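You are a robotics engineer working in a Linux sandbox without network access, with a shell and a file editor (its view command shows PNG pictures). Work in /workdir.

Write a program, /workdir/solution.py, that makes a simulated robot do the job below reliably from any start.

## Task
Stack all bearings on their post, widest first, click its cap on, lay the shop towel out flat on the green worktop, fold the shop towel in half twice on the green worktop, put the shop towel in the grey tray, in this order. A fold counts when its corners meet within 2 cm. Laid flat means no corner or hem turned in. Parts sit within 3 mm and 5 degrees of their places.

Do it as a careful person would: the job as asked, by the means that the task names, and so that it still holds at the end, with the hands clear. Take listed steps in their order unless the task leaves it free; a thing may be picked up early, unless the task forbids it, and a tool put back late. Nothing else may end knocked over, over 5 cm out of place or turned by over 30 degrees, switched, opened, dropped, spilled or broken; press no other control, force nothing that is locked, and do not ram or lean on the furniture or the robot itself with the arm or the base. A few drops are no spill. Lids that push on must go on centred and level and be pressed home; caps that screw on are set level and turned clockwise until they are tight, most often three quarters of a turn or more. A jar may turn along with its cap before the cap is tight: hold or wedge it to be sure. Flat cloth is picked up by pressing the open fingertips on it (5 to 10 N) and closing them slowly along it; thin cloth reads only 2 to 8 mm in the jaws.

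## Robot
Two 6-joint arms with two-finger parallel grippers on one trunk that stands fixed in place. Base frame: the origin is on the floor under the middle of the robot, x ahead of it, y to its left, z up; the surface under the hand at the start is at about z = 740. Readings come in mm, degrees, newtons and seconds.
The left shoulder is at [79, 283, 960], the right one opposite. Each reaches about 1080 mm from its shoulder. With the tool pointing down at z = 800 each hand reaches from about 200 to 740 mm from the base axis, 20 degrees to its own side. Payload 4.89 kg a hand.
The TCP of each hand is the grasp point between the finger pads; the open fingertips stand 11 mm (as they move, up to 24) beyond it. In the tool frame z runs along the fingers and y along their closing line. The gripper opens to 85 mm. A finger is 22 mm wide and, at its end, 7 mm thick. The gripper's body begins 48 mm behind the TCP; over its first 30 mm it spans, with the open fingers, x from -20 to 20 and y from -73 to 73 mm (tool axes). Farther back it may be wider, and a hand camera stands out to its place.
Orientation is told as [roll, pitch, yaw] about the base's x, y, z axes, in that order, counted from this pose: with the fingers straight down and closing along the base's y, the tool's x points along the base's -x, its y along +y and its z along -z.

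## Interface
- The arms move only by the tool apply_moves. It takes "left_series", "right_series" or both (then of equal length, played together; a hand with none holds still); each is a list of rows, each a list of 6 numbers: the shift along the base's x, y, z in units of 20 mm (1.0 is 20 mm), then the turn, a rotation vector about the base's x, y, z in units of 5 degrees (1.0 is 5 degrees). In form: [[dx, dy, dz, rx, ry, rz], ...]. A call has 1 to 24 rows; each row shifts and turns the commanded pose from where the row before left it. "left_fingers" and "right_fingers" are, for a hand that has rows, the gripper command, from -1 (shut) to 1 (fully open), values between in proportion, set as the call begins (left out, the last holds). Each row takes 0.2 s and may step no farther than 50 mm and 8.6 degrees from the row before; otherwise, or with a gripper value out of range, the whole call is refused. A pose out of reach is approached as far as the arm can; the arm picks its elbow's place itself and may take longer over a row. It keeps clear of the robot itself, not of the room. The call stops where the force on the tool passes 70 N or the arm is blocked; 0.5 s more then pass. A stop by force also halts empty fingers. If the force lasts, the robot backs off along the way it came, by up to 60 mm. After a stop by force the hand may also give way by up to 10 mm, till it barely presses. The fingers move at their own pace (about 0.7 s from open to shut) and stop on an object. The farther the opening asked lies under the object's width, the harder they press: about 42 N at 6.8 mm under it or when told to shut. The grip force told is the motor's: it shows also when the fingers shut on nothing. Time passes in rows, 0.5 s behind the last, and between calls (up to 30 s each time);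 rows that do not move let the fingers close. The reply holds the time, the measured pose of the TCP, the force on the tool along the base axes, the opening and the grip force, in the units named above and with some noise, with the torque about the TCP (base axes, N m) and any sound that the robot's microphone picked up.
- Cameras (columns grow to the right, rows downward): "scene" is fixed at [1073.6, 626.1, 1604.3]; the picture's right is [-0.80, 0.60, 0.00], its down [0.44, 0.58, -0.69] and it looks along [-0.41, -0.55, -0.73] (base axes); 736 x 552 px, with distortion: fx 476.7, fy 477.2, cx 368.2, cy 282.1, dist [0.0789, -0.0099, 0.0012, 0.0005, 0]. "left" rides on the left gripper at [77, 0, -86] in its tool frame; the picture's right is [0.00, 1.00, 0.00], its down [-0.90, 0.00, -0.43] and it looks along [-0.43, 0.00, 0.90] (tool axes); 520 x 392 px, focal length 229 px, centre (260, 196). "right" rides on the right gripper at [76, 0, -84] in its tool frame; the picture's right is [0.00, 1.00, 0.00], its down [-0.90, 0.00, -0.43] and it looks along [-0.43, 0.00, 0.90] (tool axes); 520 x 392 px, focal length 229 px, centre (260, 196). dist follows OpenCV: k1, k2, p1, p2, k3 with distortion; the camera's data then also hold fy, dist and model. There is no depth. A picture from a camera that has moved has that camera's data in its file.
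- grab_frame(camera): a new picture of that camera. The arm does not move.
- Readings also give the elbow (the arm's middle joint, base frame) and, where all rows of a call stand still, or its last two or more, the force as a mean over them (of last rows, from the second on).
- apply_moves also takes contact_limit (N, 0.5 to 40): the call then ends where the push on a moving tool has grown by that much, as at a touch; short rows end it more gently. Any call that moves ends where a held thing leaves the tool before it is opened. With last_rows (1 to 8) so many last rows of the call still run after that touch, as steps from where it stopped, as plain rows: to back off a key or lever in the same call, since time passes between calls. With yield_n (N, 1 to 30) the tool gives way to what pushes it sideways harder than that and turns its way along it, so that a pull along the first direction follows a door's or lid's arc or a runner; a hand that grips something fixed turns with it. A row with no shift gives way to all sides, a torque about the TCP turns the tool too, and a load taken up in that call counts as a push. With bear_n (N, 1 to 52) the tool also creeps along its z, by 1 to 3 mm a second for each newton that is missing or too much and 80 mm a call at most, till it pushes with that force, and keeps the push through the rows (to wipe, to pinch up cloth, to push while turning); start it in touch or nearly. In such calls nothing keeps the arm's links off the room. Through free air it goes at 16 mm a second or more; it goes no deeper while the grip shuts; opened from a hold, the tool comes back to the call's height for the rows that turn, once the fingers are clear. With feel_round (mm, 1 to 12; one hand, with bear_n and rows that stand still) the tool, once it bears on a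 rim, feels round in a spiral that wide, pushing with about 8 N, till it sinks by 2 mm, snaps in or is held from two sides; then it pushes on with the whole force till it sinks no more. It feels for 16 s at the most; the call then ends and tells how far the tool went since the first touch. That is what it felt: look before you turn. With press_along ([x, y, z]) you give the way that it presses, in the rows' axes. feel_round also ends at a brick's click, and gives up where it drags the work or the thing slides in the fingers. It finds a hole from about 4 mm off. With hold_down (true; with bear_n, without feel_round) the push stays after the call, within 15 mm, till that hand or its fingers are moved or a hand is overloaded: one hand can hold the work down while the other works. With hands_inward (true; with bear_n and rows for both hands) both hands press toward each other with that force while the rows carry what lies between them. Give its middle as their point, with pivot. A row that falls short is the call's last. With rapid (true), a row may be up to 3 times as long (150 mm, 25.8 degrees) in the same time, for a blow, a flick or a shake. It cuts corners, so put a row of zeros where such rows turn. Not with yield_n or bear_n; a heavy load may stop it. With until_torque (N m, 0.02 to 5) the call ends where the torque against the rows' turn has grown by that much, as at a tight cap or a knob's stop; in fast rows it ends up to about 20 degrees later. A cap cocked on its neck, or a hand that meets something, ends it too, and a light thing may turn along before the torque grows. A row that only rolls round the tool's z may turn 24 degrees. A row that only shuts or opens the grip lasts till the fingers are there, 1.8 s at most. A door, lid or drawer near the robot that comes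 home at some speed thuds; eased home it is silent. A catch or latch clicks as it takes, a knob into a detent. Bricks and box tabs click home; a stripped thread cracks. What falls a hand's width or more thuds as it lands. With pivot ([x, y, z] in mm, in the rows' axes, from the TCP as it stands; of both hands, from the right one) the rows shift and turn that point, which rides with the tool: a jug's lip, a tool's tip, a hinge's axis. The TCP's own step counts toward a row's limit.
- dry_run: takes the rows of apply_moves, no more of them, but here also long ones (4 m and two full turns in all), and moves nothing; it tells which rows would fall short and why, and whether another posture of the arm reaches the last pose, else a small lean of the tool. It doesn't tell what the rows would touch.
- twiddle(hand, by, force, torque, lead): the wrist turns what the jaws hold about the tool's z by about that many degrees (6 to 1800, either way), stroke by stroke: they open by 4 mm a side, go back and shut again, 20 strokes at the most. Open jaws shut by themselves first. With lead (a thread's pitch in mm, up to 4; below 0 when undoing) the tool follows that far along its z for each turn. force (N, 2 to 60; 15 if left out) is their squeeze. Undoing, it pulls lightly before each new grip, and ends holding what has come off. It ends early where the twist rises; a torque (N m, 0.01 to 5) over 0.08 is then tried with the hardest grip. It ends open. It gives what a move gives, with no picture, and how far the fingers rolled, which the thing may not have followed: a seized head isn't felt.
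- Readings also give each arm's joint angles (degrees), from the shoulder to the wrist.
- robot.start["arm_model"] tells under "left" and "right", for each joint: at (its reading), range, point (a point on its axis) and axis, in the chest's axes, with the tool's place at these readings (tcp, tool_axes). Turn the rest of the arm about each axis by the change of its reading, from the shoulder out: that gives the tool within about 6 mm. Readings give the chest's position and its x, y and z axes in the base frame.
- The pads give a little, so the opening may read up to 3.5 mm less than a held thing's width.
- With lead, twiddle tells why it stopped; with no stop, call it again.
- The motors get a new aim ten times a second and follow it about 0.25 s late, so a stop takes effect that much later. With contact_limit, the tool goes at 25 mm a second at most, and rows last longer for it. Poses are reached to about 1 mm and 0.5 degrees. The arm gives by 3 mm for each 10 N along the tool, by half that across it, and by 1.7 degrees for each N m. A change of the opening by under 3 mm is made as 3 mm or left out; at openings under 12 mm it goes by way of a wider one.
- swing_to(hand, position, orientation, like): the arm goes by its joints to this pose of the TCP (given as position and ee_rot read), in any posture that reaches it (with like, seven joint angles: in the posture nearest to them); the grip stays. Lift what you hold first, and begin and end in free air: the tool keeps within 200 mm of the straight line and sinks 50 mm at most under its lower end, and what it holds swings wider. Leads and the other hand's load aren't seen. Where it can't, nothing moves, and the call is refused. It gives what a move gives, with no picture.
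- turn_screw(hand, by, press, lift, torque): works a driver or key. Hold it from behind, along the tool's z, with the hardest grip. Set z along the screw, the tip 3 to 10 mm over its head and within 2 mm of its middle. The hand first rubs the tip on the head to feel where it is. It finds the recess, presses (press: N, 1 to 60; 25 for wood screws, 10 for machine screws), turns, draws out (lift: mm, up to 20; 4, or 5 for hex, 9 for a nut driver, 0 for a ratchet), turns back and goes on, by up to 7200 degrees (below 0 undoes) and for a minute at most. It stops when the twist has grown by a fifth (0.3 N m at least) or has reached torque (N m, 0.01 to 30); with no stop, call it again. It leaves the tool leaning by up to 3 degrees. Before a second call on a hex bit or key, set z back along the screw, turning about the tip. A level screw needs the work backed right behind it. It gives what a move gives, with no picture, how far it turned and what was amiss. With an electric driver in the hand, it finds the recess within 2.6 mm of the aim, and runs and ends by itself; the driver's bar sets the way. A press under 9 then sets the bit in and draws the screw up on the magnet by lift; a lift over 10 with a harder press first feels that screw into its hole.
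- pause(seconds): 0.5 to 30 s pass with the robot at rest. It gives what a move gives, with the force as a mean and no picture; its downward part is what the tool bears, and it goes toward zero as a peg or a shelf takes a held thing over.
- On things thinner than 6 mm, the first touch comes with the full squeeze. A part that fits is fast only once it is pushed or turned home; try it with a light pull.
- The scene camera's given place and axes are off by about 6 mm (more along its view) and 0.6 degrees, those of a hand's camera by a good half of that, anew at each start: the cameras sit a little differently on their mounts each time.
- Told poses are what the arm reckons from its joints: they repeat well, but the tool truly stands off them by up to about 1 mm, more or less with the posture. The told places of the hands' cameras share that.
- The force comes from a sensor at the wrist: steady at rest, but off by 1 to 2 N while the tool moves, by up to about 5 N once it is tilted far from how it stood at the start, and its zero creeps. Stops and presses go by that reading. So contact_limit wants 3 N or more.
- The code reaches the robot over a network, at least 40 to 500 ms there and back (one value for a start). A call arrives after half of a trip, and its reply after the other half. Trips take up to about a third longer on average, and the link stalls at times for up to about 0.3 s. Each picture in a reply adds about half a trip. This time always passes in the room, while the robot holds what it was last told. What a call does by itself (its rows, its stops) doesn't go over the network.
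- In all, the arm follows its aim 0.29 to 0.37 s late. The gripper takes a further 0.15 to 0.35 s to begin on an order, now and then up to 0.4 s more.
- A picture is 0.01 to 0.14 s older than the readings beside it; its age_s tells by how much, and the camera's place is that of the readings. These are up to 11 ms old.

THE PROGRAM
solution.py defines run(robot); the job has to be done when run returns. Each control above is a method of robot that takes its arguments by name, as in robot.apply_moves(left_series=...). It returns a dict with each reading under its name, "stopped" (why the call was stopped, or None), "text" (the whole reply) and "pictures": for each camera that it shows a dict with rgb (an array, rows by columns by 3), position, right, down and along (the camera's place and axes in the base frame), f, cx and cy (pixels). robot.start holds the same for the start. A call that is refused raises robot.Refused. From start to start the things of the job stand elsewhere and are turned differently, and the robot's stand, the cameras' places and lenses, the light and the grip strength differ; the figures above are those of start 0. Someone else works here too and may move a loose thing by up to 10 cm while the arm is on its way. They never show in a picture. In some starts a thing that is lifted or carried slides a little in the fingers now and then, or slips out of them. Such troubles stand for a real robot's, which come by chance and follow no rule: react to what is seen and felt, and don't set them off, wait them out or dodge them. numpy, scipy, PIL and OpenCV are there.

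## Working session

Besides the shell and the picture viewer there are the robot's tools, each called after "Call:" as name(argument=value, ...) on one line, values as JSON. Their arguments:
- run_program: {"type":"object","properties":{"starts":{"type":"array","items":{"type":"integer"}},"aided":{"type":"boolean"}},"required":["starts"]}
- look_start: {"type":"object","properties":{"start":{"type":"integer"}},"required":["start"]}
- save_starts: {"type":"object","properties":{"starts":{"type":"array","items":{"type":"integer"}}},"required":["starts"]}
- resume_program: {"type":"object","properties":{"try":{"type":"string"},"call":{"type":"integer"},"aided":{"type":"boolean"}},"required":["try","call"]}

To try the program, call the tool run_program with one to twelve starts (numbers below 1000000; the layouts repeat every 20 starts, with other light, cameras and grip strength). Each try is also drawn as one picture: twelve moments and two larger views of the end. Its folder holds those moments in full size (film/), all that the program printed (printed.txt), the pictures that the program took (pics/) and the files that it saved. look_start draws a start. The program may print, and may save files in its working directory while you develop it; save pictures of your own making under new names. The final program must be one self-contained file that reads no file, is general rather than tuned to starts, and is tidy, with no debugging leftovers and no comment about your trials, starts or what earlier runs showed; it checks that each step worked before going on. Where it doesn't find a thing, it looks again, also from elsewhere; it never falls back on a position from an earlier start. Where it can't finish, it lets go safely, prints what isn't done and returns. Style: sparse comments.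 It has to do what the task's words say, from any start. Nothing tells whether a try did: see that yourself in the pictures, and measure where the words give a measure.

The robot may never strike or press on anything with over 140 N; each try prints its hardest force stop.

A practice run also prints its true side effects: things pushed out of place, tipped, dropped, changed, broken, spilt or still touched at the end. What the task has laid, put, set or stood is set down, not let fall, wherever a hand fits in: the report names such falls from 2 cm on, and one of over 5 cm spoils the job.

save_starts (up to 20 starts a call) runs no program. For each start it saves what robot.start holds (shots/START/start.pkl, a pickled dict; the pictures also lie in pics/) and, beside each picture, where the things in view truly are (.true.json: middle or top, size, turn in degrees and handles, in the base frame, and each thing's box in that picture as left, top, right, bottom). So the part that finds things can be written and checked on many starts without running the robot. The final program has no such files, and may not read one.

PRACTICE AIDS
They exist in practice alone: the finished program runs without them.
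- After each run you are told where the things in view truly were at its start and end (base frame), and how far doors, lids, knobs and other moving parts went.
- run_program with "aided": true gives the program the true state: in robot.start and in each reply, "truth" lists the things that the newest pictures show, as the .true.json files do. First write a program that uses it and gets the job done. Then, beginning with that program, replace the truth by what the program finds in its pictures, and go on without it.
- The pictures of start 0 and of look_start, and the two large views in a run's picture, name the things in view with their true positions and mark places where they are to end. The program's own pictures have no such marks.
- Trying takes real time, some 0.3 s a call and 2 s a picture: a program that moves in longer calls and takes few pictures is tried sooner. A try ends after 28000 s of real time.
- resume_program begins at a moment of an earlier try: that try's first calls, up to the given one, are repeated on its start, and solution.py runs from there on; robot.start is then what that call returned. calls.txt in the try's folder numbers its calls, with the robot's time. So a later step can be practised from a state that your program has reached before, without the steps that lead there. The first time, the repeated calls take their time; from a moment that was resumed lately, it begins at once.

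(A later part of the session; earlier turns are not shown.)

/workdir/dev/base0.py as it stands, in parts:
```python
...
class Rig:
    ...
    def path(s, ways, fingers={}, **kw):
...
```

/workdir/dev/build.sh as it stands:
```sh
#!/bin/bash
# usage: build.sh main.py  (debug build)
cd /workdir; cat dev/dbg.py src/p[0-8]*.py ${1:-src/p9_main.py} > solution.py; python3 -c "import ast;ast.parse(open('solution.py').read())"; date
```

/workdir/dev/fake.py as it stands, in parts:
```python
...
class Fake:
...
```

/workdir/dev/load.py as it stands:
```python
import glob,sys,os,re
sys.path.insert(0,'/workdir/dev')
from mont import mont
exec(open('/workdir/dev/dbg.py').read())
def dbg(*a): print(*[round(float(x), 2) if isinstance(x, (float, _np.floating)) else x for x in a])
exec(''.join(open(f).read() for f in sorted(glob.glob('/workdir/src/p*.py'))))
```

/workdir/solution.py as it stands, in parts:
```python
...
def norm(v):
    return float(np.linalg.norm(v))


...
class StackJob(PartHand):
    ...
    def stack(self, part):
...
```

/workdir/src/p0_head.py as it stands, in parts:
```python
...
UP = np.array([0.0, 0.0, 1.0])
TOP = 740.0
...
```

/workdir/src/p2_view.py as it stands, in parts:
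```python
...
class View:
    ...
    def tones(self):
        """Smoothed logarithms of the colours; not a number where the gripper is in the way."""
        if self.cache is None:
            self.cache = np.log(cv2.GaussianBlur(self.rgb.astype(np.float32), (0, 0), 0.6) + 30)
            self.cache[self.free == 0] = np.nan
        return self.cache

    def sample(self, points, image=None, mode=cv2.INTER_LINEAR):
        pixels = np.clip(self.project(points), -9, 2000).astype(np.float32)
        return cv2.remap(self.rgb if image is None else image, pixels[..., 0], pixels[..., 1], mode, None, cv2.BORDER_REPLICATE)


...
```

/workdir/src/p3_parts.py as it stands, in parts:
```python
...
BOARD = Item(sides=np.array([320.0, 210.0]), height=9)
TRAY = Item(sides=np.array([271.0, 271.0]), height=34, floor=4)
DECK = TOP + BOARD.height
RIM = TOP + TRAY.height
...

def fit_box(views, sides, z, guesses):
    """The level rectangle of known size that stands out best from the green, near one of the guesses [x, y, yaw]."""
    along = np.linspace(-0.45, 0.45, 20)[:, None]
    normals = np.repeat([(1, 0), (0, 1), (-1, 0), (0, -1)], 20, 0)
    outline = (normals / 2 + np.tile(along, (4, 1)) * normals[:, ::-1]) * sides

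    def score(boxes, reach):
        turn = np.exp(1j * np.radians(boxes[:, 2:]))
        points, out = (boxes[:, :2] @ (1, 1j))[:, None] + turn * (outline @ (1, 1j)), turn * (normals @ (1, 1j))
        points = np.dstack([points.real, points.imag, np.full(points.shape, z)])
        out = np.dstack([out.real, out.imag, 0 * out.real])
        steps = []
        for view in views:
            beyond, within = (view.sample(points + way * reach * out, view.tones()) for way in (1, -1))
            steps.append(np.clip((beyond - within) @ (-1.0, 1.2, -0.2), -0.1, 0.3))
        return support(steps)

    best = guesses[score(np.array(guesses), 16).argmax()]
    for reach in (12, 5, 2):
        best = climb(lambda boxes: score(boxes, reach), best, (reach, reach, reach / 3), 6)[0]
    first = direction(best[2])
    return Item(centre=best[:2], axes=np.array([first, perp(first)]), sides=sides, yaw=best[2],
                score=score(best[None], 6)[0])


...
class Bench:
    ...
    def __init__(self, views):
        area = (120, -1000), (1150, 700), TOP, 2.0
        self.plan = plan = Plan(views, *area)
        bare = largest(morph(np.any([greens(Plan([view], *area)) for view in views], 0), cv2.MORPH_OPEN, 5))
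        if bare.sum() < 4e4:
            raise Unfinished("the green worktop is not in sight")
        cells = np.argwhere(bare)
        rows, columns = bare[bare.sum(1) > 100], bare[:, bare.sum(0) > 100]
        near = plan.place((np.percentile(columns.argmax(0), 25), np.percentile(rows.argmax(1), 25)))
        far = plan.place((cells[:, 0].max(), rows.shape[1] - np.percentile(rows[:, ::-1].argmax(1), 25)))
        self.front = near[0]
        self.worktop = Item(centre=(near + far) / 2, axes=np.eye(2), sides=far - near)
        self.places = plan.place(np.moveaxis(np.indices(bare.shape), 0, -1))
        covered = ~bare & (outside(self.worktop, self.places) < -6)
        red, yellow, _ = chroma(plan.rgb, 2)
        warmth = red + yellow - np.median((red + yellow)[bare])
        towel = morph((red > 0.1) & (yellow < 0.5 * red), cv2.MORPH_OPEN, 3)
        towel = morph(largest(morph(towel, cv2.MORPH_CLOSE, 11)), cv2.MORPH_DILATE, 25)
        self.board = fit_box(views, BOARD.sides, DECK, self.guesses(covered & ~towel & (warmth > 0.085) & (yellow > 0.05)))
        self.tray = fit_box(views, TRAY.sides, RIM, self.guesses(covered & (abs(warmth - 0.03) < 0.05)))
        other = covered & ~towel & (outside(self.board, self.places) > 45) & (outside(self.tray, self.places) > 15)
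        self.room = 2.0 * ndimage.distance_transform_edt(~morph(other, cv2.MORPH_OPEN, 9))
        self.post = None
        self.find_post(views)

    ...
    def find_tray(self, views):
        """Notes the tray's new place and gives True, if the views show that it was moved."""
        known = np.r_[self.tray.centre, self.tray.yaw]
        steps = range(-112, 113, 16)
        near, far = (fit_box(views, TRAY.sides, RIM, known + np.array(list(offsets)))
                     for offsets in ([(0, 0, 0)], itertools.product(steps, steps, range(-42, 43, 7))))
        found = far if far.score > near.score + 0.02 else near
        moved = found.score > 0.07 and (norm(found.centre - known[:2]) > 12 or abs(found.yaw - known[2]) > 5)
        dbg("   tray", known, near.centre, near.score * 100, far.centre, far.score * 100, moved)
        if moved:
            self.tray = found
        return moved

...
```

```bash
            if len(holds) == 2:
                rig.follow(self.lifting(poses, turns))
            else:
                self.glide({hand: shifted(p, dz=TOWEL + 20) for hand, p in poses.items()}, 10)
        if len(holds) == 2 and all(map(self.has_cloth, holds)):
            self.stretch()
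        holding = [hand for hand in holds if self.has_cloth(hand)]
        span = norm((rig.pose("left") - rig.pose("right"))[:2]) - 8 if len(holding) == 2 else 0.0
        dbg("   taut", span, holding)
        if len(holding) == 1:
            self.go({hand: PARK[hand] for hand in HANDS if hand not in holding}, None)
        if holding:
            path = self.laying(span, {hand: poses[hand][5] + turns[hand] for hand in holding})
            self.glide({hand: way[0] for hand, way in path.items()}, 7)
            rig.follow({hand: way[:1] * 2 + way for hand, way in path.items()})
            known = [hand for hand in holding if holds[hand].kind is not None and self.has_cloth(hand)]
            self.placed = [(rig.pose(hand)[:2] + (12, 12 * SIDE[hand]), holds[hand].kind) for hand in known if len(known) == 1]
        self.let_go(holds)

    def square_up(self, cloth, loosely=True):
        """Slides the open towel to its place if it lies askew or on other things; gives it as it then lies."""
        spot, angle = self.spot, -heading(cloth.box.axes[0])
        off = cloth.box.centre - spot
        free = self.bench.clearance(cloth.edge).min() > 2 or abs(off[1]) < 5 and abs(angle) < 1.5
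        if loosely and free and abs(angle) < 7 and -10 < off[0] < 22:
            return cloth
        return self.survey() if self.slide(cloth, spot, angle, np.array([0.0, 140.0]), 1) else cloth

    def flatten(self, tries):
        for _ in range(tries):
            cloth = self.survey()
            if is_open(cloth):
                cloth = self.square_up(cloth)
            if is_open(cloth):
                cloth = self.smooth_corners(cloth, 1, range(4))
            if is_flat(cloth):
                return cloth
            self.spread(cloth)
        raise Unfinished("the towel does not lie flat")
EOF
cat > src/p8_fold.py <<'EOF'


# The height of a fold's way, and how far it has come, as shares of its length.
ARC = ((0, 0.1, 0.3, 0.4, 0.55, 1), (0, 0.09, 0.26, 0.28, 0.22, 0))
# How far a corner comes to lie beyond the fingertips, along the fold's way and across it; by layers and hand.
FLAP = {(1, "left"): (27, 16), (1, "right"): (29, 20), (2, "left"): (29, 20), (2, "right"): (29, 20)}
SLACK = 0.0


def has_size(cloth, length, width):
    """Whether the towel lies as a clean rectangle of about this size."""
    sides = np.sort(cloth.box.sides)
    return abs(sides[1] - length) < 30 and abs(sides[0] - width) < 30 and cloth.fill > 0.86


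class Folder(ClothHands):
    """Folds the towel toward the robot, turns it, folds it again and draws it into the tray."""

    @staticmethod
    def arc(start, end, shares, hand):
        """Poses on the way of a fold: up and over, then low and flat, so that the top layer comes down taut."""
        a, b = tips(start), tips(end)
        way = []
        for s in shares:
            point = a + s * (b - a) + (0, -SIDE[hand] * 5 * min(1.0, 8 * s, 8 - 8 * s), norm(b - a) * np.interp(s, *ARC))
            way.append(by_tips(point, point[2], np.interp(s, (0.05, 0.8), (start[5], end[5])),
                               roll=np.interp(s, (0.5, 0.97), (start[3], end[3]))))
        return way

    def fold(self, cloth, layers, deeper=0.0):
        """Carries the far corners onto the near ones; gives where those were last seen, or None if no fold was begun."""
        rig, z = self.rig, TOP + layers * LAYER
        movers = {"left": cloth.frame[2], "right": cloth.frame[3]}
        targets = {"left": cloth.frame[1], "right": cloth.frame[0]}
        holds = {hand: hold_at(c.tip + min(c.blunt, 8) / 2 * c.inward, c.inward, 18 + deeper, 44 + 2 * deeper, layers)
                 for hand, c in movers.items()}
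        turns = {hand: wrap(heading(-targets[hand].inward) - heading(movers[hand].inward)) for hand in HANDS}

        def way(hand, start, tilt, shares):
            yaw, target = start[5] + turns[hand], targets[hand]
            point = target.tip + np.add(FLAP[layers, hand], deeper) @ target.hems
            return self.arc(start, by_tips(point, z + 20, yaw, roll=tilt * (direction(yaw + 90) @ target.inward)), shares, hand)

        def options(hand):
            stances = sorted(self.stances(hand, holds[hand], turns[hand]), key=lambda p: -SIDE[hand] * axes(p)[1, 0])
            for tilt, p in itertools.product((20, 10, 0), stances):
                landing = way(hand, p, tilt, np.linspace(0.6, 1, 9))
                if min(self.bench.gap(q, 14) for q in (*landing, backed(landing[-1], 35))) > 3:
                    yield p, tilt

        choices = (dict(zip(HANDS, choice)) for choice in itertools.product(*map(options, HANDS)))
        choice = next((c for c in choices if rig.reaches(
            {hand: [shifted(p, dz=HOVER), p, *way(hand, p, tilt, (0.35, 0.8, 1.0))] for hand, (p, tilt) in c.items()})), None)
        dbg("fold", layers, deeper, choice and [(round(p[5]), tilt) for p, tilt in choice.values()])
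        if not choice or not self.hover({hand: choice[hand][0] for hand in HANDS}, {hand: holds[hand].width for hand in HANDS}):
            return None
        views = {hand: rig.look(hand) for hand in HANDS}
        dbg_views("hover", views.values(), mount=rig.mount)
        seen = {hand: corner_seen(views[hand], movers[hand], z) for hand in HANDS}
        dbg_corners(rig, "before")
        dbg("   movers", *[(movers[h].tip, seen[h] and seen[h].tip, round(movers[h].blunt)) for h in HANDS])
        if not all(seen.values()):
            return None
        poses = {hand: shifted(choice[hand][0], *(seen[hand].tip - movers[hand].tip)) for hand in HANDS}
        self.pinch(holds, poses, 1, SLACK)
        dbg_corners(rig, "pinched")
        dbg("   tips", *[tips(rig.pose(h)) for h in HANDS], *[rig.opening(h) for h in HANDS], rig.force("left"))
        if not all(self.has_cloth(hand, layers) for hand in HANDS):
            self.let_go(HANDS, 50)
            return None
        starts = {hand: rig.pose(hand) for hand in HANDS}
        for shares in (0.8 * eased(18), 0.8 + 0.16 * eased(4), (0.98, 1.0)):
            rig.follow({hand: way(hand, starts[hand], choice[hand][1], shares) for hand in HANDS})
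            views = {hand: rig.look(hand) for hand in HANDS}
            dbg_views("mid", views.values(), mount=rig.mount)
            dbg_corners(rig, "mid")
            seen = {hand: corner_seen(views[hand], targets[hand], z) for hand in HANDS}
            dbg("   targets", *[(seen[h] and seen[h].tip, tips(rig.pose(h)), rig.opening(h)) for h in HANDS], rig.force("left"))
            if shares[-1] < 1:
                targets.update({hand: corner for hand, corner in seen.items() if corner})
        rig.grip(dict.fromkeys(HANDS, 14))
        away = {hand: backed(rig.pose(hand), 35) for hand in HANDS}
        rig.move(away, step=12)
        rig.move({hand: pose(p, TOUCH + HOVER, p[5]) for hand, p in away.items()})
        return targets

    def halve(self, cloth, layers, place):
        """Folds the towel; gives it and how far apart its corners lie at worst, or None if it is spoilt."""
        rig, width = self.rig, TOWEL / layers
        lever = np.array([0.0, 140.0] if layers == 1 else [-90.0, 55.0])
        for attempt in range(4):
            angle = 90 * (cloth.box.sides[1] > cloth.box.sides[0] + 90) - heading(cloth.box.axes[0])
            if abs(angle) > 10 or attempt and norm(cloth.box.centre - place) + 2 * abs(angle) > 14:
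                self.slide(cloth, place, angle, lever, layers)
                cloth = self.survey(layers, place)
                dbg_gaps("slid")
            if has_size(cloth, TOWEL, width):
                cloth = self.smooth_corners(cloth, layers, (2, 3), place)
            if not has_size(cloth, TOWEL, width):
                return None
            targets = abs(cloth.box.sides[0] - TOWEL) < 30 and self.fold(cloth, layers, 2.0 * attempt)
            if targets:
                rig.grip(WIDE_OPEN)
                cloth = self.survey(2 * layers, place, [rig.look(hand) for hand in HANDS])
                dbg_gaps(f"fold{layers}")
                if not has_size(cloth, width, TOWEL / 2):
                    return None
                ends = {"left": cloth.frame[1], "right": cloth.frame[0]}
                dbg("   ends", *[(targets[h].tip, c.tip, cloth.top_corner(c), round(c.blunt)) for h, c in ends.items()])
                return cloth, max(scatter([targets[hand].tip, c.tip, cloth.top_corner(c)]) for hand, c in ends.items())
            cloth = self.survey(layers, place)
        return None

    def way_in(self, middle):
        """The direction in which to enter the tray from a place, and where to line up for it."""
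        tray = self.bench.tray
        square = 100 * np.array([(1, 1), (1, -1), (-1, -1), (-1, 1)]) @ tray.axes
        ways = [(way, tray.centre - 280 * way) for way in (*tray.axes, *-tray.axes)]
        return max(ways, key=lambda w: min(self.bench.clearance(w[1] + square).min(), 0) - 0.5 * norm(w[1] - middle))

    def drawing(self, start, outward):
        """Legs of the hand's way from a pinch at the towel's fold: swing round, line up, over the rim, and down."""
        tray, first = self.bench.tray, heading(outward)
        middle = start[:2] - 70 * outward
        way, line_up = self.way_in(middle)
        if outside(tray, start) < 0:
            way = max((*tray.axes, *-tray.axes), key=lambda w: w @ outward)
        last = first + wrap(heading(way) - first)

        def at(centre, angle, lift):
            return pose(centre + 70 * direction(angle), TOUCH + lift, start[5] + angle - first)

        entry = [at(tray.centre - 100 * way, last, 66), at(tray.centre - 8 * way, last, 22)]
        if outside(tray, start) < 0:
            return [at(middle, first, 55), at(tray.centre - 40 * way, last, 55), entry[1]]
        bearing = last + wrap(heading(line_up - middle + 60 * way) - last)
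        swung = bearing + np.clip(last - bearing, -20, 20)
        swing = [at(middle + 0.25 * t * (line_up - middle), first + t * (swung - first), 14 + 16 * min(1, 3 * t)) for t in eased(20)]
        return [swing, at(line_up, last, 60), *entry]

    def draw_in(self, cloth, outward):
        """Takes the folded towel by the middle of its last fold and draws it into the tray; gives that fold's new direction."""
        rig, bench = self.rig, self.bench
        outward = max((*cloth.box.axes, *-cloth.box.axes), key=lambda way: way @ outward)
        edge = cloth.box.centre + outward * np.percentile((cloth.edge - cloth.box.centre) @ outward, 88)
        holds = {"right": hold_at(edge, -outward, layers=4)}
        legs = self.drawing(pose(holds["right"].xy, 0), outward)
        poses = self.arrange(holds, {"right": legs[-1][5]},
                             lambda p: {"right": [np.atleast_2d(leg)[-1] for leg in self.drawing(p["right"], outward)]})
        dbg("draw", edge, outward, poses and poses["right"], legs[-1])
        watch = pose((bench.tray.centre[0], bench.tray.centre[1] + 560), 1120, -90, -25)
        if not poses or not self.go({"left": watch, "right": shifted(poses["right"], dz=HOVER)}, {"right": 44}):
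            return outward
        if self.pinch(holds, poses):
            dbg_corners(rig, "pinched")
            dbg_gaps("pinched")
            legs, yaw = self.drawing(rig.pose("right"), outward), rig.pose("right")[5]
            for _ in range(8):
                if not legs or not self.has_cloth("right"):
                    break
                leg = legs.pop(0)
                rig.follow({"right": leg}) if np.ndim(leg) == 2 else self.glide({"right": leg}, 10)
                views = [rig.look(hand) for hand in HANDS]
                dbg_views("draw", views, mount=rig.mount)
                dbg_corners(rig, "leg")
                dbg_gaps("leg")
                if bench.find_tray(views):
                    legs = self.drawing(rig.pose("right"), turned(outward, rig.pose("right")[5] - yaw))
            outward = turned(outward, rig.pose("right")[5] - yaw)
        self.let_go(["right"], 30)
        return outward

    def stow(self, cloth):
        """Puts the folded towel in the tray; gives how far apart its corners then lie, or None if it is spoilt."""
        rig, bench, outward = self.rig, self.bench, cloth.box.axes[0]
        for _ in range(4):
            self.go({"right": pose(bench.tray.centre + (40, 0), 1060, pitch=15)}, {"right": 85})
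            bench.find_tray([rig.look("right")])
            outward = self.draw_in(cloth, outward)
            place = rig.pose("right")[:2] - 70 * outward
            self.go({"right": pose(place + (40, 0), TOUCH + HOVER, pitch=15)}, {"right": 85})
            cloth = self.survey(4, place, [rig.look("right")])
            dbg_gaps("tray")
            if not has_size(cloth, TOWEL / 2, TOWEL / 2):
                return None
            dbg("   in tray", outside(bench.tray, cloth.edge).max())
            if outside(bench.tray, cloth.edge).max() < 0:
                corner = min(cloth.frame, key=lambda c: c.tip @ (outward + perp(outward)))
                dbg("   end", corner.tip, cloth.top_corner(corner), corner.blunt)
                return scatter([corner.tip, cloth.top_corner(corner)])
        return None
EOF
python3 - <<'EOF'
s=open('/workdir/src/p0_head.py').read()
s=s.replace('''def pose(xy''','''def scatter(points):
    return max(norm(a - b) for a, b in itertools.combinations(points, 2))


def pose(xy''',1)
open('/workdir/src/p0_head.py','w').write(s)
s=open('/workdir/src/p2_view.py').read()
s=s.replace("middle, scatter = np.array(start, float)","middle, cloud = np.array(start, float)").replace("multivariate_normal(middle, scatter,","multivariate_normal(middle, cloud,").replace("scatter = 0.25 * scatter +","cloud = 0.25 * cloud +")
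open('/workdir/src/p2_view.py','w').write(s)
EOF
grep -n scatter src/*.py | cut -c1-120
cat > dev/m30.py <<'EOF'
def run(robot):
    global SLACK
    dbg(time.time()); dbg_truth(robot.start)
    rig = Rig(robot)
    bench = Bench(overview(rig))
    SLACK = (0.0, 11.0)[int(robot.start['left_position'][0]) % 2]
    dbg('VARIANT', SLACK, bench.tray.centre, bench.tray.yaw, bench.place_for(TOWEL, TOWEL, 40), bench.place_for(TOWEL, TOWEL / 2, 75))
    spreader, folder = Spreader(rig, bench), Folder(rig, bench)
    try:
        cloth = spreader.flatten(7); dbg('FLAT', rig.state['clock'])
        r = folder.halve(cloth, 1, spreader.spot); dbg('HALF', r and r[1])
        r = r and folder.halve(r[0], 2, bench.place_for(TOWEL, TOWEL / 2, 75)); dbg('QUARTER', r and r[1])
        r = r and folder.stow(r[0]); dbg('STOWED', r)
    except Unfinished as e:
        dbg('UNFINISHED', e)
    dbg(time.time())
EOF
dev/build.sh dev/m30.py
cat > dev/t_tray.py <<'EOF'
exec(open('/workdir/dev/load.py').read())
import pickle,time
def V(f):
    d,T=pickle.load(open(f,'rb')); m=d['mount']
    out=[]
    for k,(p,t,o) in enumerate(d['views']):
        h='right' if 'survey' in f or 'tray' in f else HANDS[k%2]
        out.append(View(p,t,o).remounted(m[h]))
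    return out,T
for r in sorted(glob.glob('/workdir/runs/013_*'))+sorted(glob.glob('/workdir/runs/017_*')):
    v,T=V(r+'/overview_00.pkl'); t=time.time(); b=Bench(v); print(r,b.tray.centre,round(b.tray.yaw),round(b.tray.score,3),round(time.time()-t,1)); t=time.time()
    print('  place',b.place_for(400,400,40),b.place_for(400,200,75),round(time.time()-t,2))
    for f in sorted(glob.glob(r+'/survey_0[0135].pkl'))+glob.glob(r+'/tray_00.pkl'):
        t=time.time(); b.find_tray(V(f)[0])
    t0=b.tray; b.tray=Item(**{**vars(t0),'centre':t0.centre+(60,-70),'yaw':t0.yaw+15}); b.find_tray(v[3:]); print('   back',b.tray.centre-t0.centre,round(time.time()-t,1))
EOF
python3 dev/t_tray.py 2>&1 | grep -v post | cut -c1-150
```

```text
src/p0_head.py:48:def scatter(points):
src/p8_fold.py:110:                return cloth, max(scatter([targets[hand].tip, c.tip, cloth.top_corner(c)]) for hand, 
src/p8_fold.py:190:                return scatter([corner.tip, cloth.top_corner(corner)])
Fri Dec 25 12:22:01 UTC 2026
/workdir/runs/013_start0 [ 602.6 -549.7] 6 0.173 2.4
  place [ 625.  -152.7] [625.  -52.7] 0.06
   tray [ 602.6 -549.7    6.2] [ 601.5 -531.6] 19.4 [ 601.4 -531.6] 19.41 True
   tray [ 601.5 -531.6    6.2] [ 601.6 -532.1] 19.62 [ 601.6 -532. ] 19.63 False
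   tray [ 601.5 -531.6    6.2] [ 601.8 -532.1] 19.09 [ 601.8 -532.1] 19.09 False
   tray [ 601.5 -531.6    6.2] [ 601.8 -531.8] 19.1 [ 601.8 -531.8] 19.1 False
   tray [ 601.5 -531.6    6.2] [ 602.9 -549.8] 18.7 [ 602.8 -549.8] 18.7 True
   tray [ 662.9 -619.8   21.2] [ 610.6 -623.9] 7.9 [ 602.5 -549.7] 17.92 True
   back [-0.4  0.1] 0.5
/workdir/runs/013_start12 [ 458.8 -461.2] 120 0.157 2.2
  place [625.  -76.2] [625.  -52.2] 0.06
   tray [ 458.8 -461.2  120.4] [ 457.7 -448.7] 14.3 [ 457.6 -448.5] 14.29 True
   tray [ 457.7 -448.7  120.3] [ 457.6 -448.1] 14.1 [ 457.6 -448.1] 14.1 False
   tray [ 457.7 -448.7  120.3] [ 457.6 -448.3] 13.58 [ 457.6 -448.3] 13.58 False
   tray [ 457.7 -448.7  120.3] [ 456.9 -448.2] 10.83 [ 456.9 -448.2] 10.83 False
   tray [ 517.7 -518.7  135.3] [ 458.4 -461.4] 15.68 [ 458.5 -461.4] 15.7 True
   back [  0.8 -12.7] 0.5
/workdir/runs/013_start16 [ 587.  -474.5] 1 0.177 3.1
  place [625.  -65.5] [625.   -0.5] 0.06
   tray [ 587.  -474.5    1.2] [ 586.5 -453.3] 19.9 [ 586.5 -453.5] 19.9 True
   tray [ 586.5 -453.3    1.3] [ 586.4 -453.2] 19.87 [ 586.4 -453.2] 19.87 False
   tray [ 586.5 -453.3    1.3] [ 586.6 -453.5] 20.2 [ 586.6 -453.5] 20.2 False
   tray [ 586.5 -453.3    1.3] [ 586.4 -453. ] 19.96 [ 586.4 -453. ] 19.96 False
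   tray [ 586.5 -453.3    1.3] [ 587.9 -474.9] 21.06 [ 587.9 -474.9] 21.06 True
   tray [ 647.9 -544.9   16.1] [ 587.6 -474.3] 17.83 [ 587.5 -474.3] 17.83 True
   back [-0.3  0.6] 0.5
/workdir/runs/013_start18 [ 401.9 -505.4] 10 0.148 1.9
  place [ 625.  -137.4] [625.  -99.4] 0.14
   tray [ 401.9 -505.4    9.7] [ 400.4 -491.7] 20.92 [ 400.4 -491.7] 20.92 True
   tray [ 400.4 -491.7    9.5] [ 400.4 -491.5] 21.18 [ 400.4 -491.5] 21.18 False
   tray [ 400.4 -491.7    9.5] [ 400.5 -491.3] 22.41 [ 400.5 -491.3] 22.41 False
   tray [ 400.4 -491.7    9.5] [ 400.4 -491.5] 22.33 [ 400.4 -491.5] 22.33 False
   tray [ 460.4 -561.7   24.5] [ 401.4 -505.7] 15.04 [ 401.4 -505.6] 15.04 True
   back [  1.  -13.9] 0.6
/workdir/runs/013_start3 [ 554.  -615.2] 71 0.159 1.4
  place [ 625.  -235.2] [ 625.  -201.2] 0.04
   tray [ 554.  -615.2   71.1] [ 557.5 -602.2] 19.09 [ 557.5 -602.2] 19.11 True
   tray [ 557.5 -602.2   70.6] [ 557.6 -602.3] 19.06 [ 557.6 -602.3] 19.06 False
   tray [ 557.5 -602.2   70.6] [ 558.1 -602.2] 19.25 [ 558.1 -602.2] 19.25 False
   tray [ 557.5 -602.2   70.6] [ 558.  -601.5] 20.04 [ 558.  -601.5] 20.01 False
   tray [ 617.5 -672.2   85.6] [ 553.9 -615.3] 18.42 [ 553.9 -615.2] 18.4 True
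   back [ -3.6 -13.1] 0.3
/workdir/runs/013_start9 [ 475.2 -512.3] 0 0.154 1.3
  place [ 625.  -150.3] [ 625.  -100.3] 0.04
   tray [ 475.2 -512.3    0.2] [ 474.7 -498.1] 18.14 [ 474.8 -498.3] 18.17 True
   tray [ 474.7 -498.1    0.1] [ 474.5 -498.7] 12.69 [ 474.2 -455.2] 10.29 False
   tray [ 474.7 -498.1    0.1] [ 474.2 -497.8] 17.49 [ 474.2 -497.8] 17.49 False
   tray [ 474.7 -498.1    0.1] [ 474.  -497.6] 17.97 [ 474.  -497.6] 17.97 False
   tray [ 534.7 -568.1   15.1] [ 475.6 -512.3] 16.54 [ 475.6 -512.4] 16.53 True
   back [  0.8 -14.2] 0.3
/workdir/runs/017_start10 [ 566.  -520.5] 84 0.169 1.3
  place [ 625.  -149.5] [ 625.  -101.5] 0.04
   tray [ 626.  -590.5   99.1] [ 566.4 -520.6] 17.27 [ 566.3 -520.6] 17.27 True
   back [ 0.4 -0.2] 0.3
/workdir/runs/017_start18 [ 401.4 -506.5] 10 0.145 1.4
  place [ 625.  -137.5] [625.  -99.5] 0.04
   tray [ 461.4 -576.5   24.6] [ 401.  -506.7] 14.17 [ 401.  -506.7] 14.16 True
   back [-0.4 -0.2] 0.2
/workdir/runs/017_start5 [ 448.5 -506.4] 64 0.15 1.4
  place [ 625.  -107.4] [625.  -50.4] 0.04
   tray [ 508.5 -576.4   78.8] [ 449.1 -506.5] 14.63 [ 449.1 -506.5] 14.62 True
   back [ 0.6 -0.1] 0.2
```

```bash
cd /workdir && python3 - <<'EOF'
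s=open('src/p3_parts.py').read()
s=s.replace('''def fit_box(views, sides, z, guesses):
    """The level rectangle of known size that''','''def fit_box(views, box, guesses):
    """The place of a box of known size that''')
s=s.replace("normals[:, ::-1]) * sides","normals[:, ::-1]) * box.sides")
s=s.replace("np.full(points.shape, z)])","np.full(points.shape, TOP)])")
s=s.replace('''            beyond, within = (view.sample(points + way * reach * out, view.tones()) for way in (1, -1))
''','''            edge = points + box.height * UP * (((view.origin - points) * out).sum(-1, keepdims=True) < 0)
            beyond, within = (view.sample(edge + way * reach * out, view.tones()) for way in (1, -1))
''')
s=s.replace("sides=sides, yaw=best[2]","sides=box.sides, yaw=best[2]")
s=s.replace("fit_box(views, BOARD.sides, DECK, ","fit_box(views, BOARD, ").replace("fit_box(views, TRAY.sides, RIM, ","fit_box(views, TRAY, ")
open('src/p3_parts.py','w').write(s)
EOF
python3 dev/t_tray.py 2>&1 | grep -v post | cut -c1-150 | awk 'NR<=28 || /True|back|runs/'; cat dev/t_bench.py | head -20
```

```text
/workdir/runs/013_start0 [ 603.1 -550.5] 6 0.202 2.1
  place [ 625.  -152.5] [625.  -52.5] 0.05
   tray [ 603.1 -550.5    6.2] [ 603.9 -552. ] 20.62 [ 603.9 -552. ] 20.62 False
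   tray [ 603.1 -550.5    6.2] [ 603.8 -552.3] 20.85 [ 603.8 -552.3] 20.85 False
   tray [ 603.1 -550.5    6.2] [ 603.9 -552.3] 20.75 [ 603.9 -552.3] 20.75 False
   tray [ 603.1 -550.5    6.2] [ 603.9 -552.1] 20.24 [ 603.9 -552.1] 20.24 False
   tray [ 603.1 -550.5    6.2] [ 602.9 -549.9] 18.73 [ 602.9 -549.9] 18.73 False
   tray [ 663.1 -620.5   21.2] [ 610.9 -620.4] 7.64 [ 603.  -550.3] 20.14 True
   back [-0.   0.1] 0.6
/workdir/runs/013_start12 [ 458.1 -462. ] 30 0.189 1.9
  place [625. -76.] [625. -51.] 0.05
   tray [ 458.1 -462.    30.4] [ 458.1 -463.6] 20.0 [ 458.1 -463.6] 20.0 False
   tray [ 458.1 -462.    30.4] [ 458.1 -463.4] 20.23 [ 458.1 -463.4] 20.23 False
   tray [ 458.1 -462.    30.4] [ 457.9 -463.6] 19.98 [ 458.  -463.6] 19.97 False
   tray [ 458.1 -462.    30.4] [ 457.5 -463.4] 17.18 [ 457.5 -463.5] 17.18 False
   tray [ 518.1 -532.    45.4] [ 457.5 -462.3] 18.37 [ 457.5 -462.3] 18.37 True
   back [-0.6 -0.2] 0.6
/workdir/runs/013_start16 [ 587.3 -474.9] 1 0.199 1.8
  place [625.  -65.9] [625.   -0.9] 0.06
   tray [ 587.3 -474.9    1.2] [ 587.  -476.5] 20.0 [ 587.  -476.5] 20.0 False
   tray [ 587.3 -474.9    1.2] [ 586.8 -476.4] 19.88 [ 586.8 -476.4] 19.88 False
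   tray [ 587.3 -474.9    1.2] [ 587.  -476.5] 20.6 [ 587.  -476.5] 20.6 False
   tray [ 587.3 -474.9    1.2] [ 586.9 -476.3] 20.08 [ 586.9 -476.3] 20.08 False
   tray [ 587.3 -474.9    1.2] [ 587.9 -474.9] 21.06 [ 587.8 -474.9] 21.06 False
   tray [ 647.3 -544.9   16.2] [ 588.  -474.8] 19.71 [ 588.  -474.7] 19.72 True
   back [0.6 0. ] 0.4
/workdir/runs/013_start18 [ 401.8 -506. ] 10 0.19 2.8
  place [ 625. -137.] [625. -99.] 0.05
   tray [ 461.8 -576.    24.6] [ 401.3 -505.9] 18.39 [ 401.4 -505.8] 18.38 True
   back [-0.5  0.1] 0.9
/workdir/runs/013_start3 [ 553.9 -616.1] 71 0.21 2.0
   tray [ 613.9 -686.1   86.1] [ 553.7 -615.7] 21.2 [ 553.8 -615.7] 21.21 True
   back [-0.1  0.3] 0.6
/workdir/runs/013_start9 [ 475.  -513.1] 0 0.185 1.9
   tray [ 535.  -583.1   15.2] [ 475.2 -544.7] 8.05 [ 475.  -512.9] 18.66 True
   back [0.1 0.2] 0.6
/workdir/runs/017_start10 [ 566.4 -521.5] 84 0.197 1.7
   tray [ 626.4 -591.5   99.1] [ 566.5 -521.4] 19.7 [ 566.5 -521.4] 19.72 True
   back [0.1 0.1] 0.4
/workdir/runs/017_start18 [ 401.4 -506.9] 10 0.189 1.8
   tray [ 461.4 -576.9   24.6] [ 400.9 -506.9] 18.26 [ 401.  -506.8] 18.25 True
   back [-0.4  0.1] 0.4
/workdir/runs/017_start5 [ 448.5 -507.2] 64 0.193 2.1
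   tray [ 508.5 -577.2   78.7] [ 448.9 -507. ] 18.47 [ 448.8 -507. ] 18.47 True
   back [0.4 0.3] 0.5
exec(open('/workdir/dev/load.py').read())
ims=[]
for f in sys.argv[1:]:
    d,T=pickle.load(open(f,'rb')); V=[View(*v).remounted(d.get('mount',{h:np.zeros(6) for h in HANDS})[HANDS[k%2]]) for k,v in enumerate(d['views'])]
    t0=time.time(); b=Bench(V); dt=time.time()-t0
    p=np.array(T['bearing post']['centre'][:2]); W=p+(274,-350); tr=T['grey tray']
    g=blue_disc(Plan(V[::2],b.board.centre-230,b.board.centre+230,763)); P,c=fit_post(V[::2],np.r_[g,763],3)
    print(f[5:16],'front',round(b.front-W[0]+394),'y',b.worktop.centre[1]-W[1],b.worktop.sides,'board',b.board.centre-p-(85,40),round(wrap(b.board.yaw,180),1),'tray',b.tray.centre-tr.get('top',tr.get('centre'))[:2],round(wrap(b.tray.yaw-tr['yaw'],90),1),'post',g-p,P[:2]-p,round(c,2),round(dt,1))
    im=np.clip(b.plan.rgb,0,255).astype('uint8'); im[b.room==0]=(255,0,255)
    for x in (b.board,b.tray,b.worktop): im[abs(outside(x,b.places))<2]=255
    ims.append(im[...,::-1])
mont(ims,4,'pics/m.png',0.45)
```

```bash
cd /workdir && sed -i 's/found.score > 0.07 and/found.score > 0.12 and/; s/far.score > near.score + 0.02/far.score > near.score + 0.03/; s/@ (-1.0, 1.2, -0.2), -0.1, 0.3)/@ (-1.0, 1.2, -0.2), -0.1, 0.24)/' src/p3_parts.py && dev/build.sh dev/m30.py && cat > dev/smoke.py <<'EOF'
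import pickle,sys,glob,numpy as np
sys.path.insert(0,'/workdir/dev')
from fake import Fake
R='/workdir/runs/013_start16/'
g={}; exec(open('/workdir/solution.py').read(),g)
L=lambda f: pickle.load(open(R+f+'.pkl','rb'))[0]['views']
class F(Fake):
    seq=[0,1,2,3,4,5,6]; k=0; mid=0; hov=0
    def apply_moves(s,**kw):
        r=Fake.apply_moves(s,**kw)
        for h in('left','right'):
            if r[h+'_opening']==2: r[h+'_opening']=3.2
        return r
    def grab_frame(s,camera):
        i=int(camera=='right'); p=np.array(s.s[camera+'_position']); import inspect
        names=[f.function for f in inspect.stack()]
        if 'overview' in names: v=min(L('overview_00')[i::2],key=lambda v:np.linalg.norm(v[1][:3]-p))
        elif 'survey' in names:
            first=abs(p[2]-1090)<1; v=L('survey_%02d'%min(s.k,6))[1-first]; s.k+=not first
        elif 'fold' in names:
            n=0 if s.k<5 else 1
            v=min([L('hover_%02d'%n)[i]]+[L('mid_%02d'%(3*n+j))[i] for j in range(3)],key=lambda v:np.linalg.norm(v[1][:3]-p))
        else: v=L('survey_%02d'%min(s.k,6))[0]
        return {'pictures':{camera:v[0]},'truth':s.start['truth']}
g['run'](F(16,[R+'survey_00.pkl']))
EOF
time python3 dev/smoke.py; grep -v "^      mv\|   post\|TRUE\|GAPS\|   tray" /tmp/fake/log.txt | cut -c1-220
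```

```text
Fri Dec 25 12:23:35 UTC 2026
1798201416.97
VARIANT 11.0 [ 586.6 -474.7] 91.28 [625.  -64.7] [625.    0.3]
survey 0 5.0 0.25 0.77 [140. 257. 177. 226.] [13.2 14.3 20.7  0. ] [670.7 -50.8] 40.24 84.48
spread [(array([722.,  72.]), None, 0.18), (array([ 632., -167.]), None, 0.17)] [21. 21.] False
   taut 552.0 ['left', 'right']
survey 1 21.0 0.5 0.62 [436. 310. 409. 358.] [ 2.5 39.5  inf 59.2] [796.  -54.1] -37.74 49.43
spread [(array([807., 182.]), 1, 1.0), (array([ 575., -107.]), 0, 1.0)] [143. -49.] True
   taut 552.0 ['left', 'right']
survey 2 37.0 0.99 0.98 [395. 403. 396. 396.] [ 0.   4.4 20.1  5.3] [627.8 -45.5] 0.84 21.23
smooth [827.3 156.9] 20.05 left 0 14 2.8
survey 3 43.0 0.99 0.98 [396. 403. 396. 395.] [0.  3.6 6.1 4.4] [627.8 -46.5] 0.74 21.41
FLAT 43.0
fold 1 0.0 [(135, 20), (46, 20)]
   movers (array([827.5, 156.7]), array([826.7, 154.7]), 6) (array([ 827.3, -239. ]), array([ 831.3, -237.6]), 4)
   tips [811.6 128.6 754. ] [ 816.5 -212.5  754. ] 3.2 3.2 [0. 0. 0.]
   targets (array([443.7, 151.7]), array([523.5, 129.1, 795.1]), 3.2) (array([ 444.9, -237. ]), array([ 532.1, -217.3,  794.7]), 3.2) [0. 0. 0.]
   targets (array([444.1, 150.9]), array([484.5, 133.9, 767.8]), 3.2) (array([ 445.2, -236.3]), array([ 486.8, -215.2,  767.8]), 3.2) [0. 0. 0.]
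   targets (array([444.4, 151.2]), array([471.3, 135. , 761.4]), 3.2) (array([ 445.4, -236.6]), array([ 473.4, -216.3,  761.4]), 3.2) [0. 0. 0.]
survey 4 59.0 0.5 0.96 [405. 201. 396. 195.] [7.5 6.8 0.  0. ] [537.2 -44.2] 0.33 13.32
   ends (array([444.1, 150.9]), array([434.1, 155.9]), array([436.1, 154.9]), 7) (array([ 445.2, -236.3]), array([ 436.9, -249.2]), array([ 434. , -248.3]), 8)
HALF 16.46
slide [537.2 -44.2] [597.2 -74.2] [625.    0.3] 89.67 7.33
survey 5 66.0 0.5 0.96 [204. 399. 199. 401.] [7.7 2.3 0.  6. ] [622.8   3.6] -1.35 67.43
fold 2 0.0 [(-48, 20), (42, 20)]
   movers (array([823.6,  94.7]), array([826.5,  91.6]), 0) (array([ 817.2, -104.5]), array([ 819.3, -104. ]), 6)
   tips [812.5  67.8 754. ] [804.6 -76.7 754. ] 3.2 3.2 [0. 0. 0.]
   targets (array([424.3,  97.6]), array([525.1,  79.5, 796.2]), 3.2) (array([430.3, -89. ]), array([518.3, -70.1, 796.1]), 3.2) [0. 0. 0.]
   targets (array([427.5,  96.1]), array([467. ,  75.3, 769.5]), 3.2) (array([430. , -89.3]), array([474. , -67.7, 769.2]), 3.2) [0. 0. 0.]
   targets (array([427.6,  95.8]), array([455.7,  75.8, 762.8]), 3.2) (array([429.8, -88.6]), array([459.9, -69.3, 762.8]), 3.2) [0. 0. 0.]
survey 6 82.0 0.26 0.97 [202. 206. 202. 211.] [ 4.2 11.2  2.6  6.3] [513.9   8.3] 1.31 62.34
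   ends (array([427.5,  96.1]), array([407.2, 106. ]), array([417.3, 109.1]), 11) (array([430. , -89.3]), array([411. , -96.1]), array([424.9, -90.9]), 4)
QUARTER 22.51
draw [618.1  10.7] [1. 0.] [599.1  10.2 764.    5.3   0.   91.3] [ 588.  -536.7  786.     0.     0.   -90. ]
survey 7 101.0 0.25 0.94 [195. 196. 198. 208.] [5.3 9.3 1.7 4.8] [515.    7.8] 0.81 64.89
   in tray 449.5
draw [516.4 -93. ] [ 0. -1.] [516.2 -74.  764.    5.3   0.    0.8] [ 588.  -536.7  786.     0.     0.     0.5]
survey 8 120.0 0.25 0.94 [195. 196. 198. 208.] [5.3 9.3 1.7 4.8] [515.    7.8] 0.81 64.89
   in tray 449.5
draw [516.4 -93. ] [ 0. -1.] [516.2 -74.  764.    5.3   0.    0.8] [ 588.  -536.7  786.     0.     0.     0.5]
survey 9 139.0 0.25 0.94 [195. 196. 198. 208.] [5.3 9.3 1.7 4.8] [515.    7.8] 0.81 64.89
   in tray 449.5
draw [516.4 -93. ] [ 0. -1.] [516.2 -74.  764.    5.3   0.    0.8] [ 588.  -536.7  786.     0.     0.     0.5]
survey 10 158.0 0.25 0.94 [195. 196. 198. 208.] [5.3 9.3 1.7 4.8] [515.    7.8] 0.81 64.89
   in tray 449.5
STOWED None
1798201447.47
real	0m31.787s
user	0m23.735s
sys	0m1.784s
```

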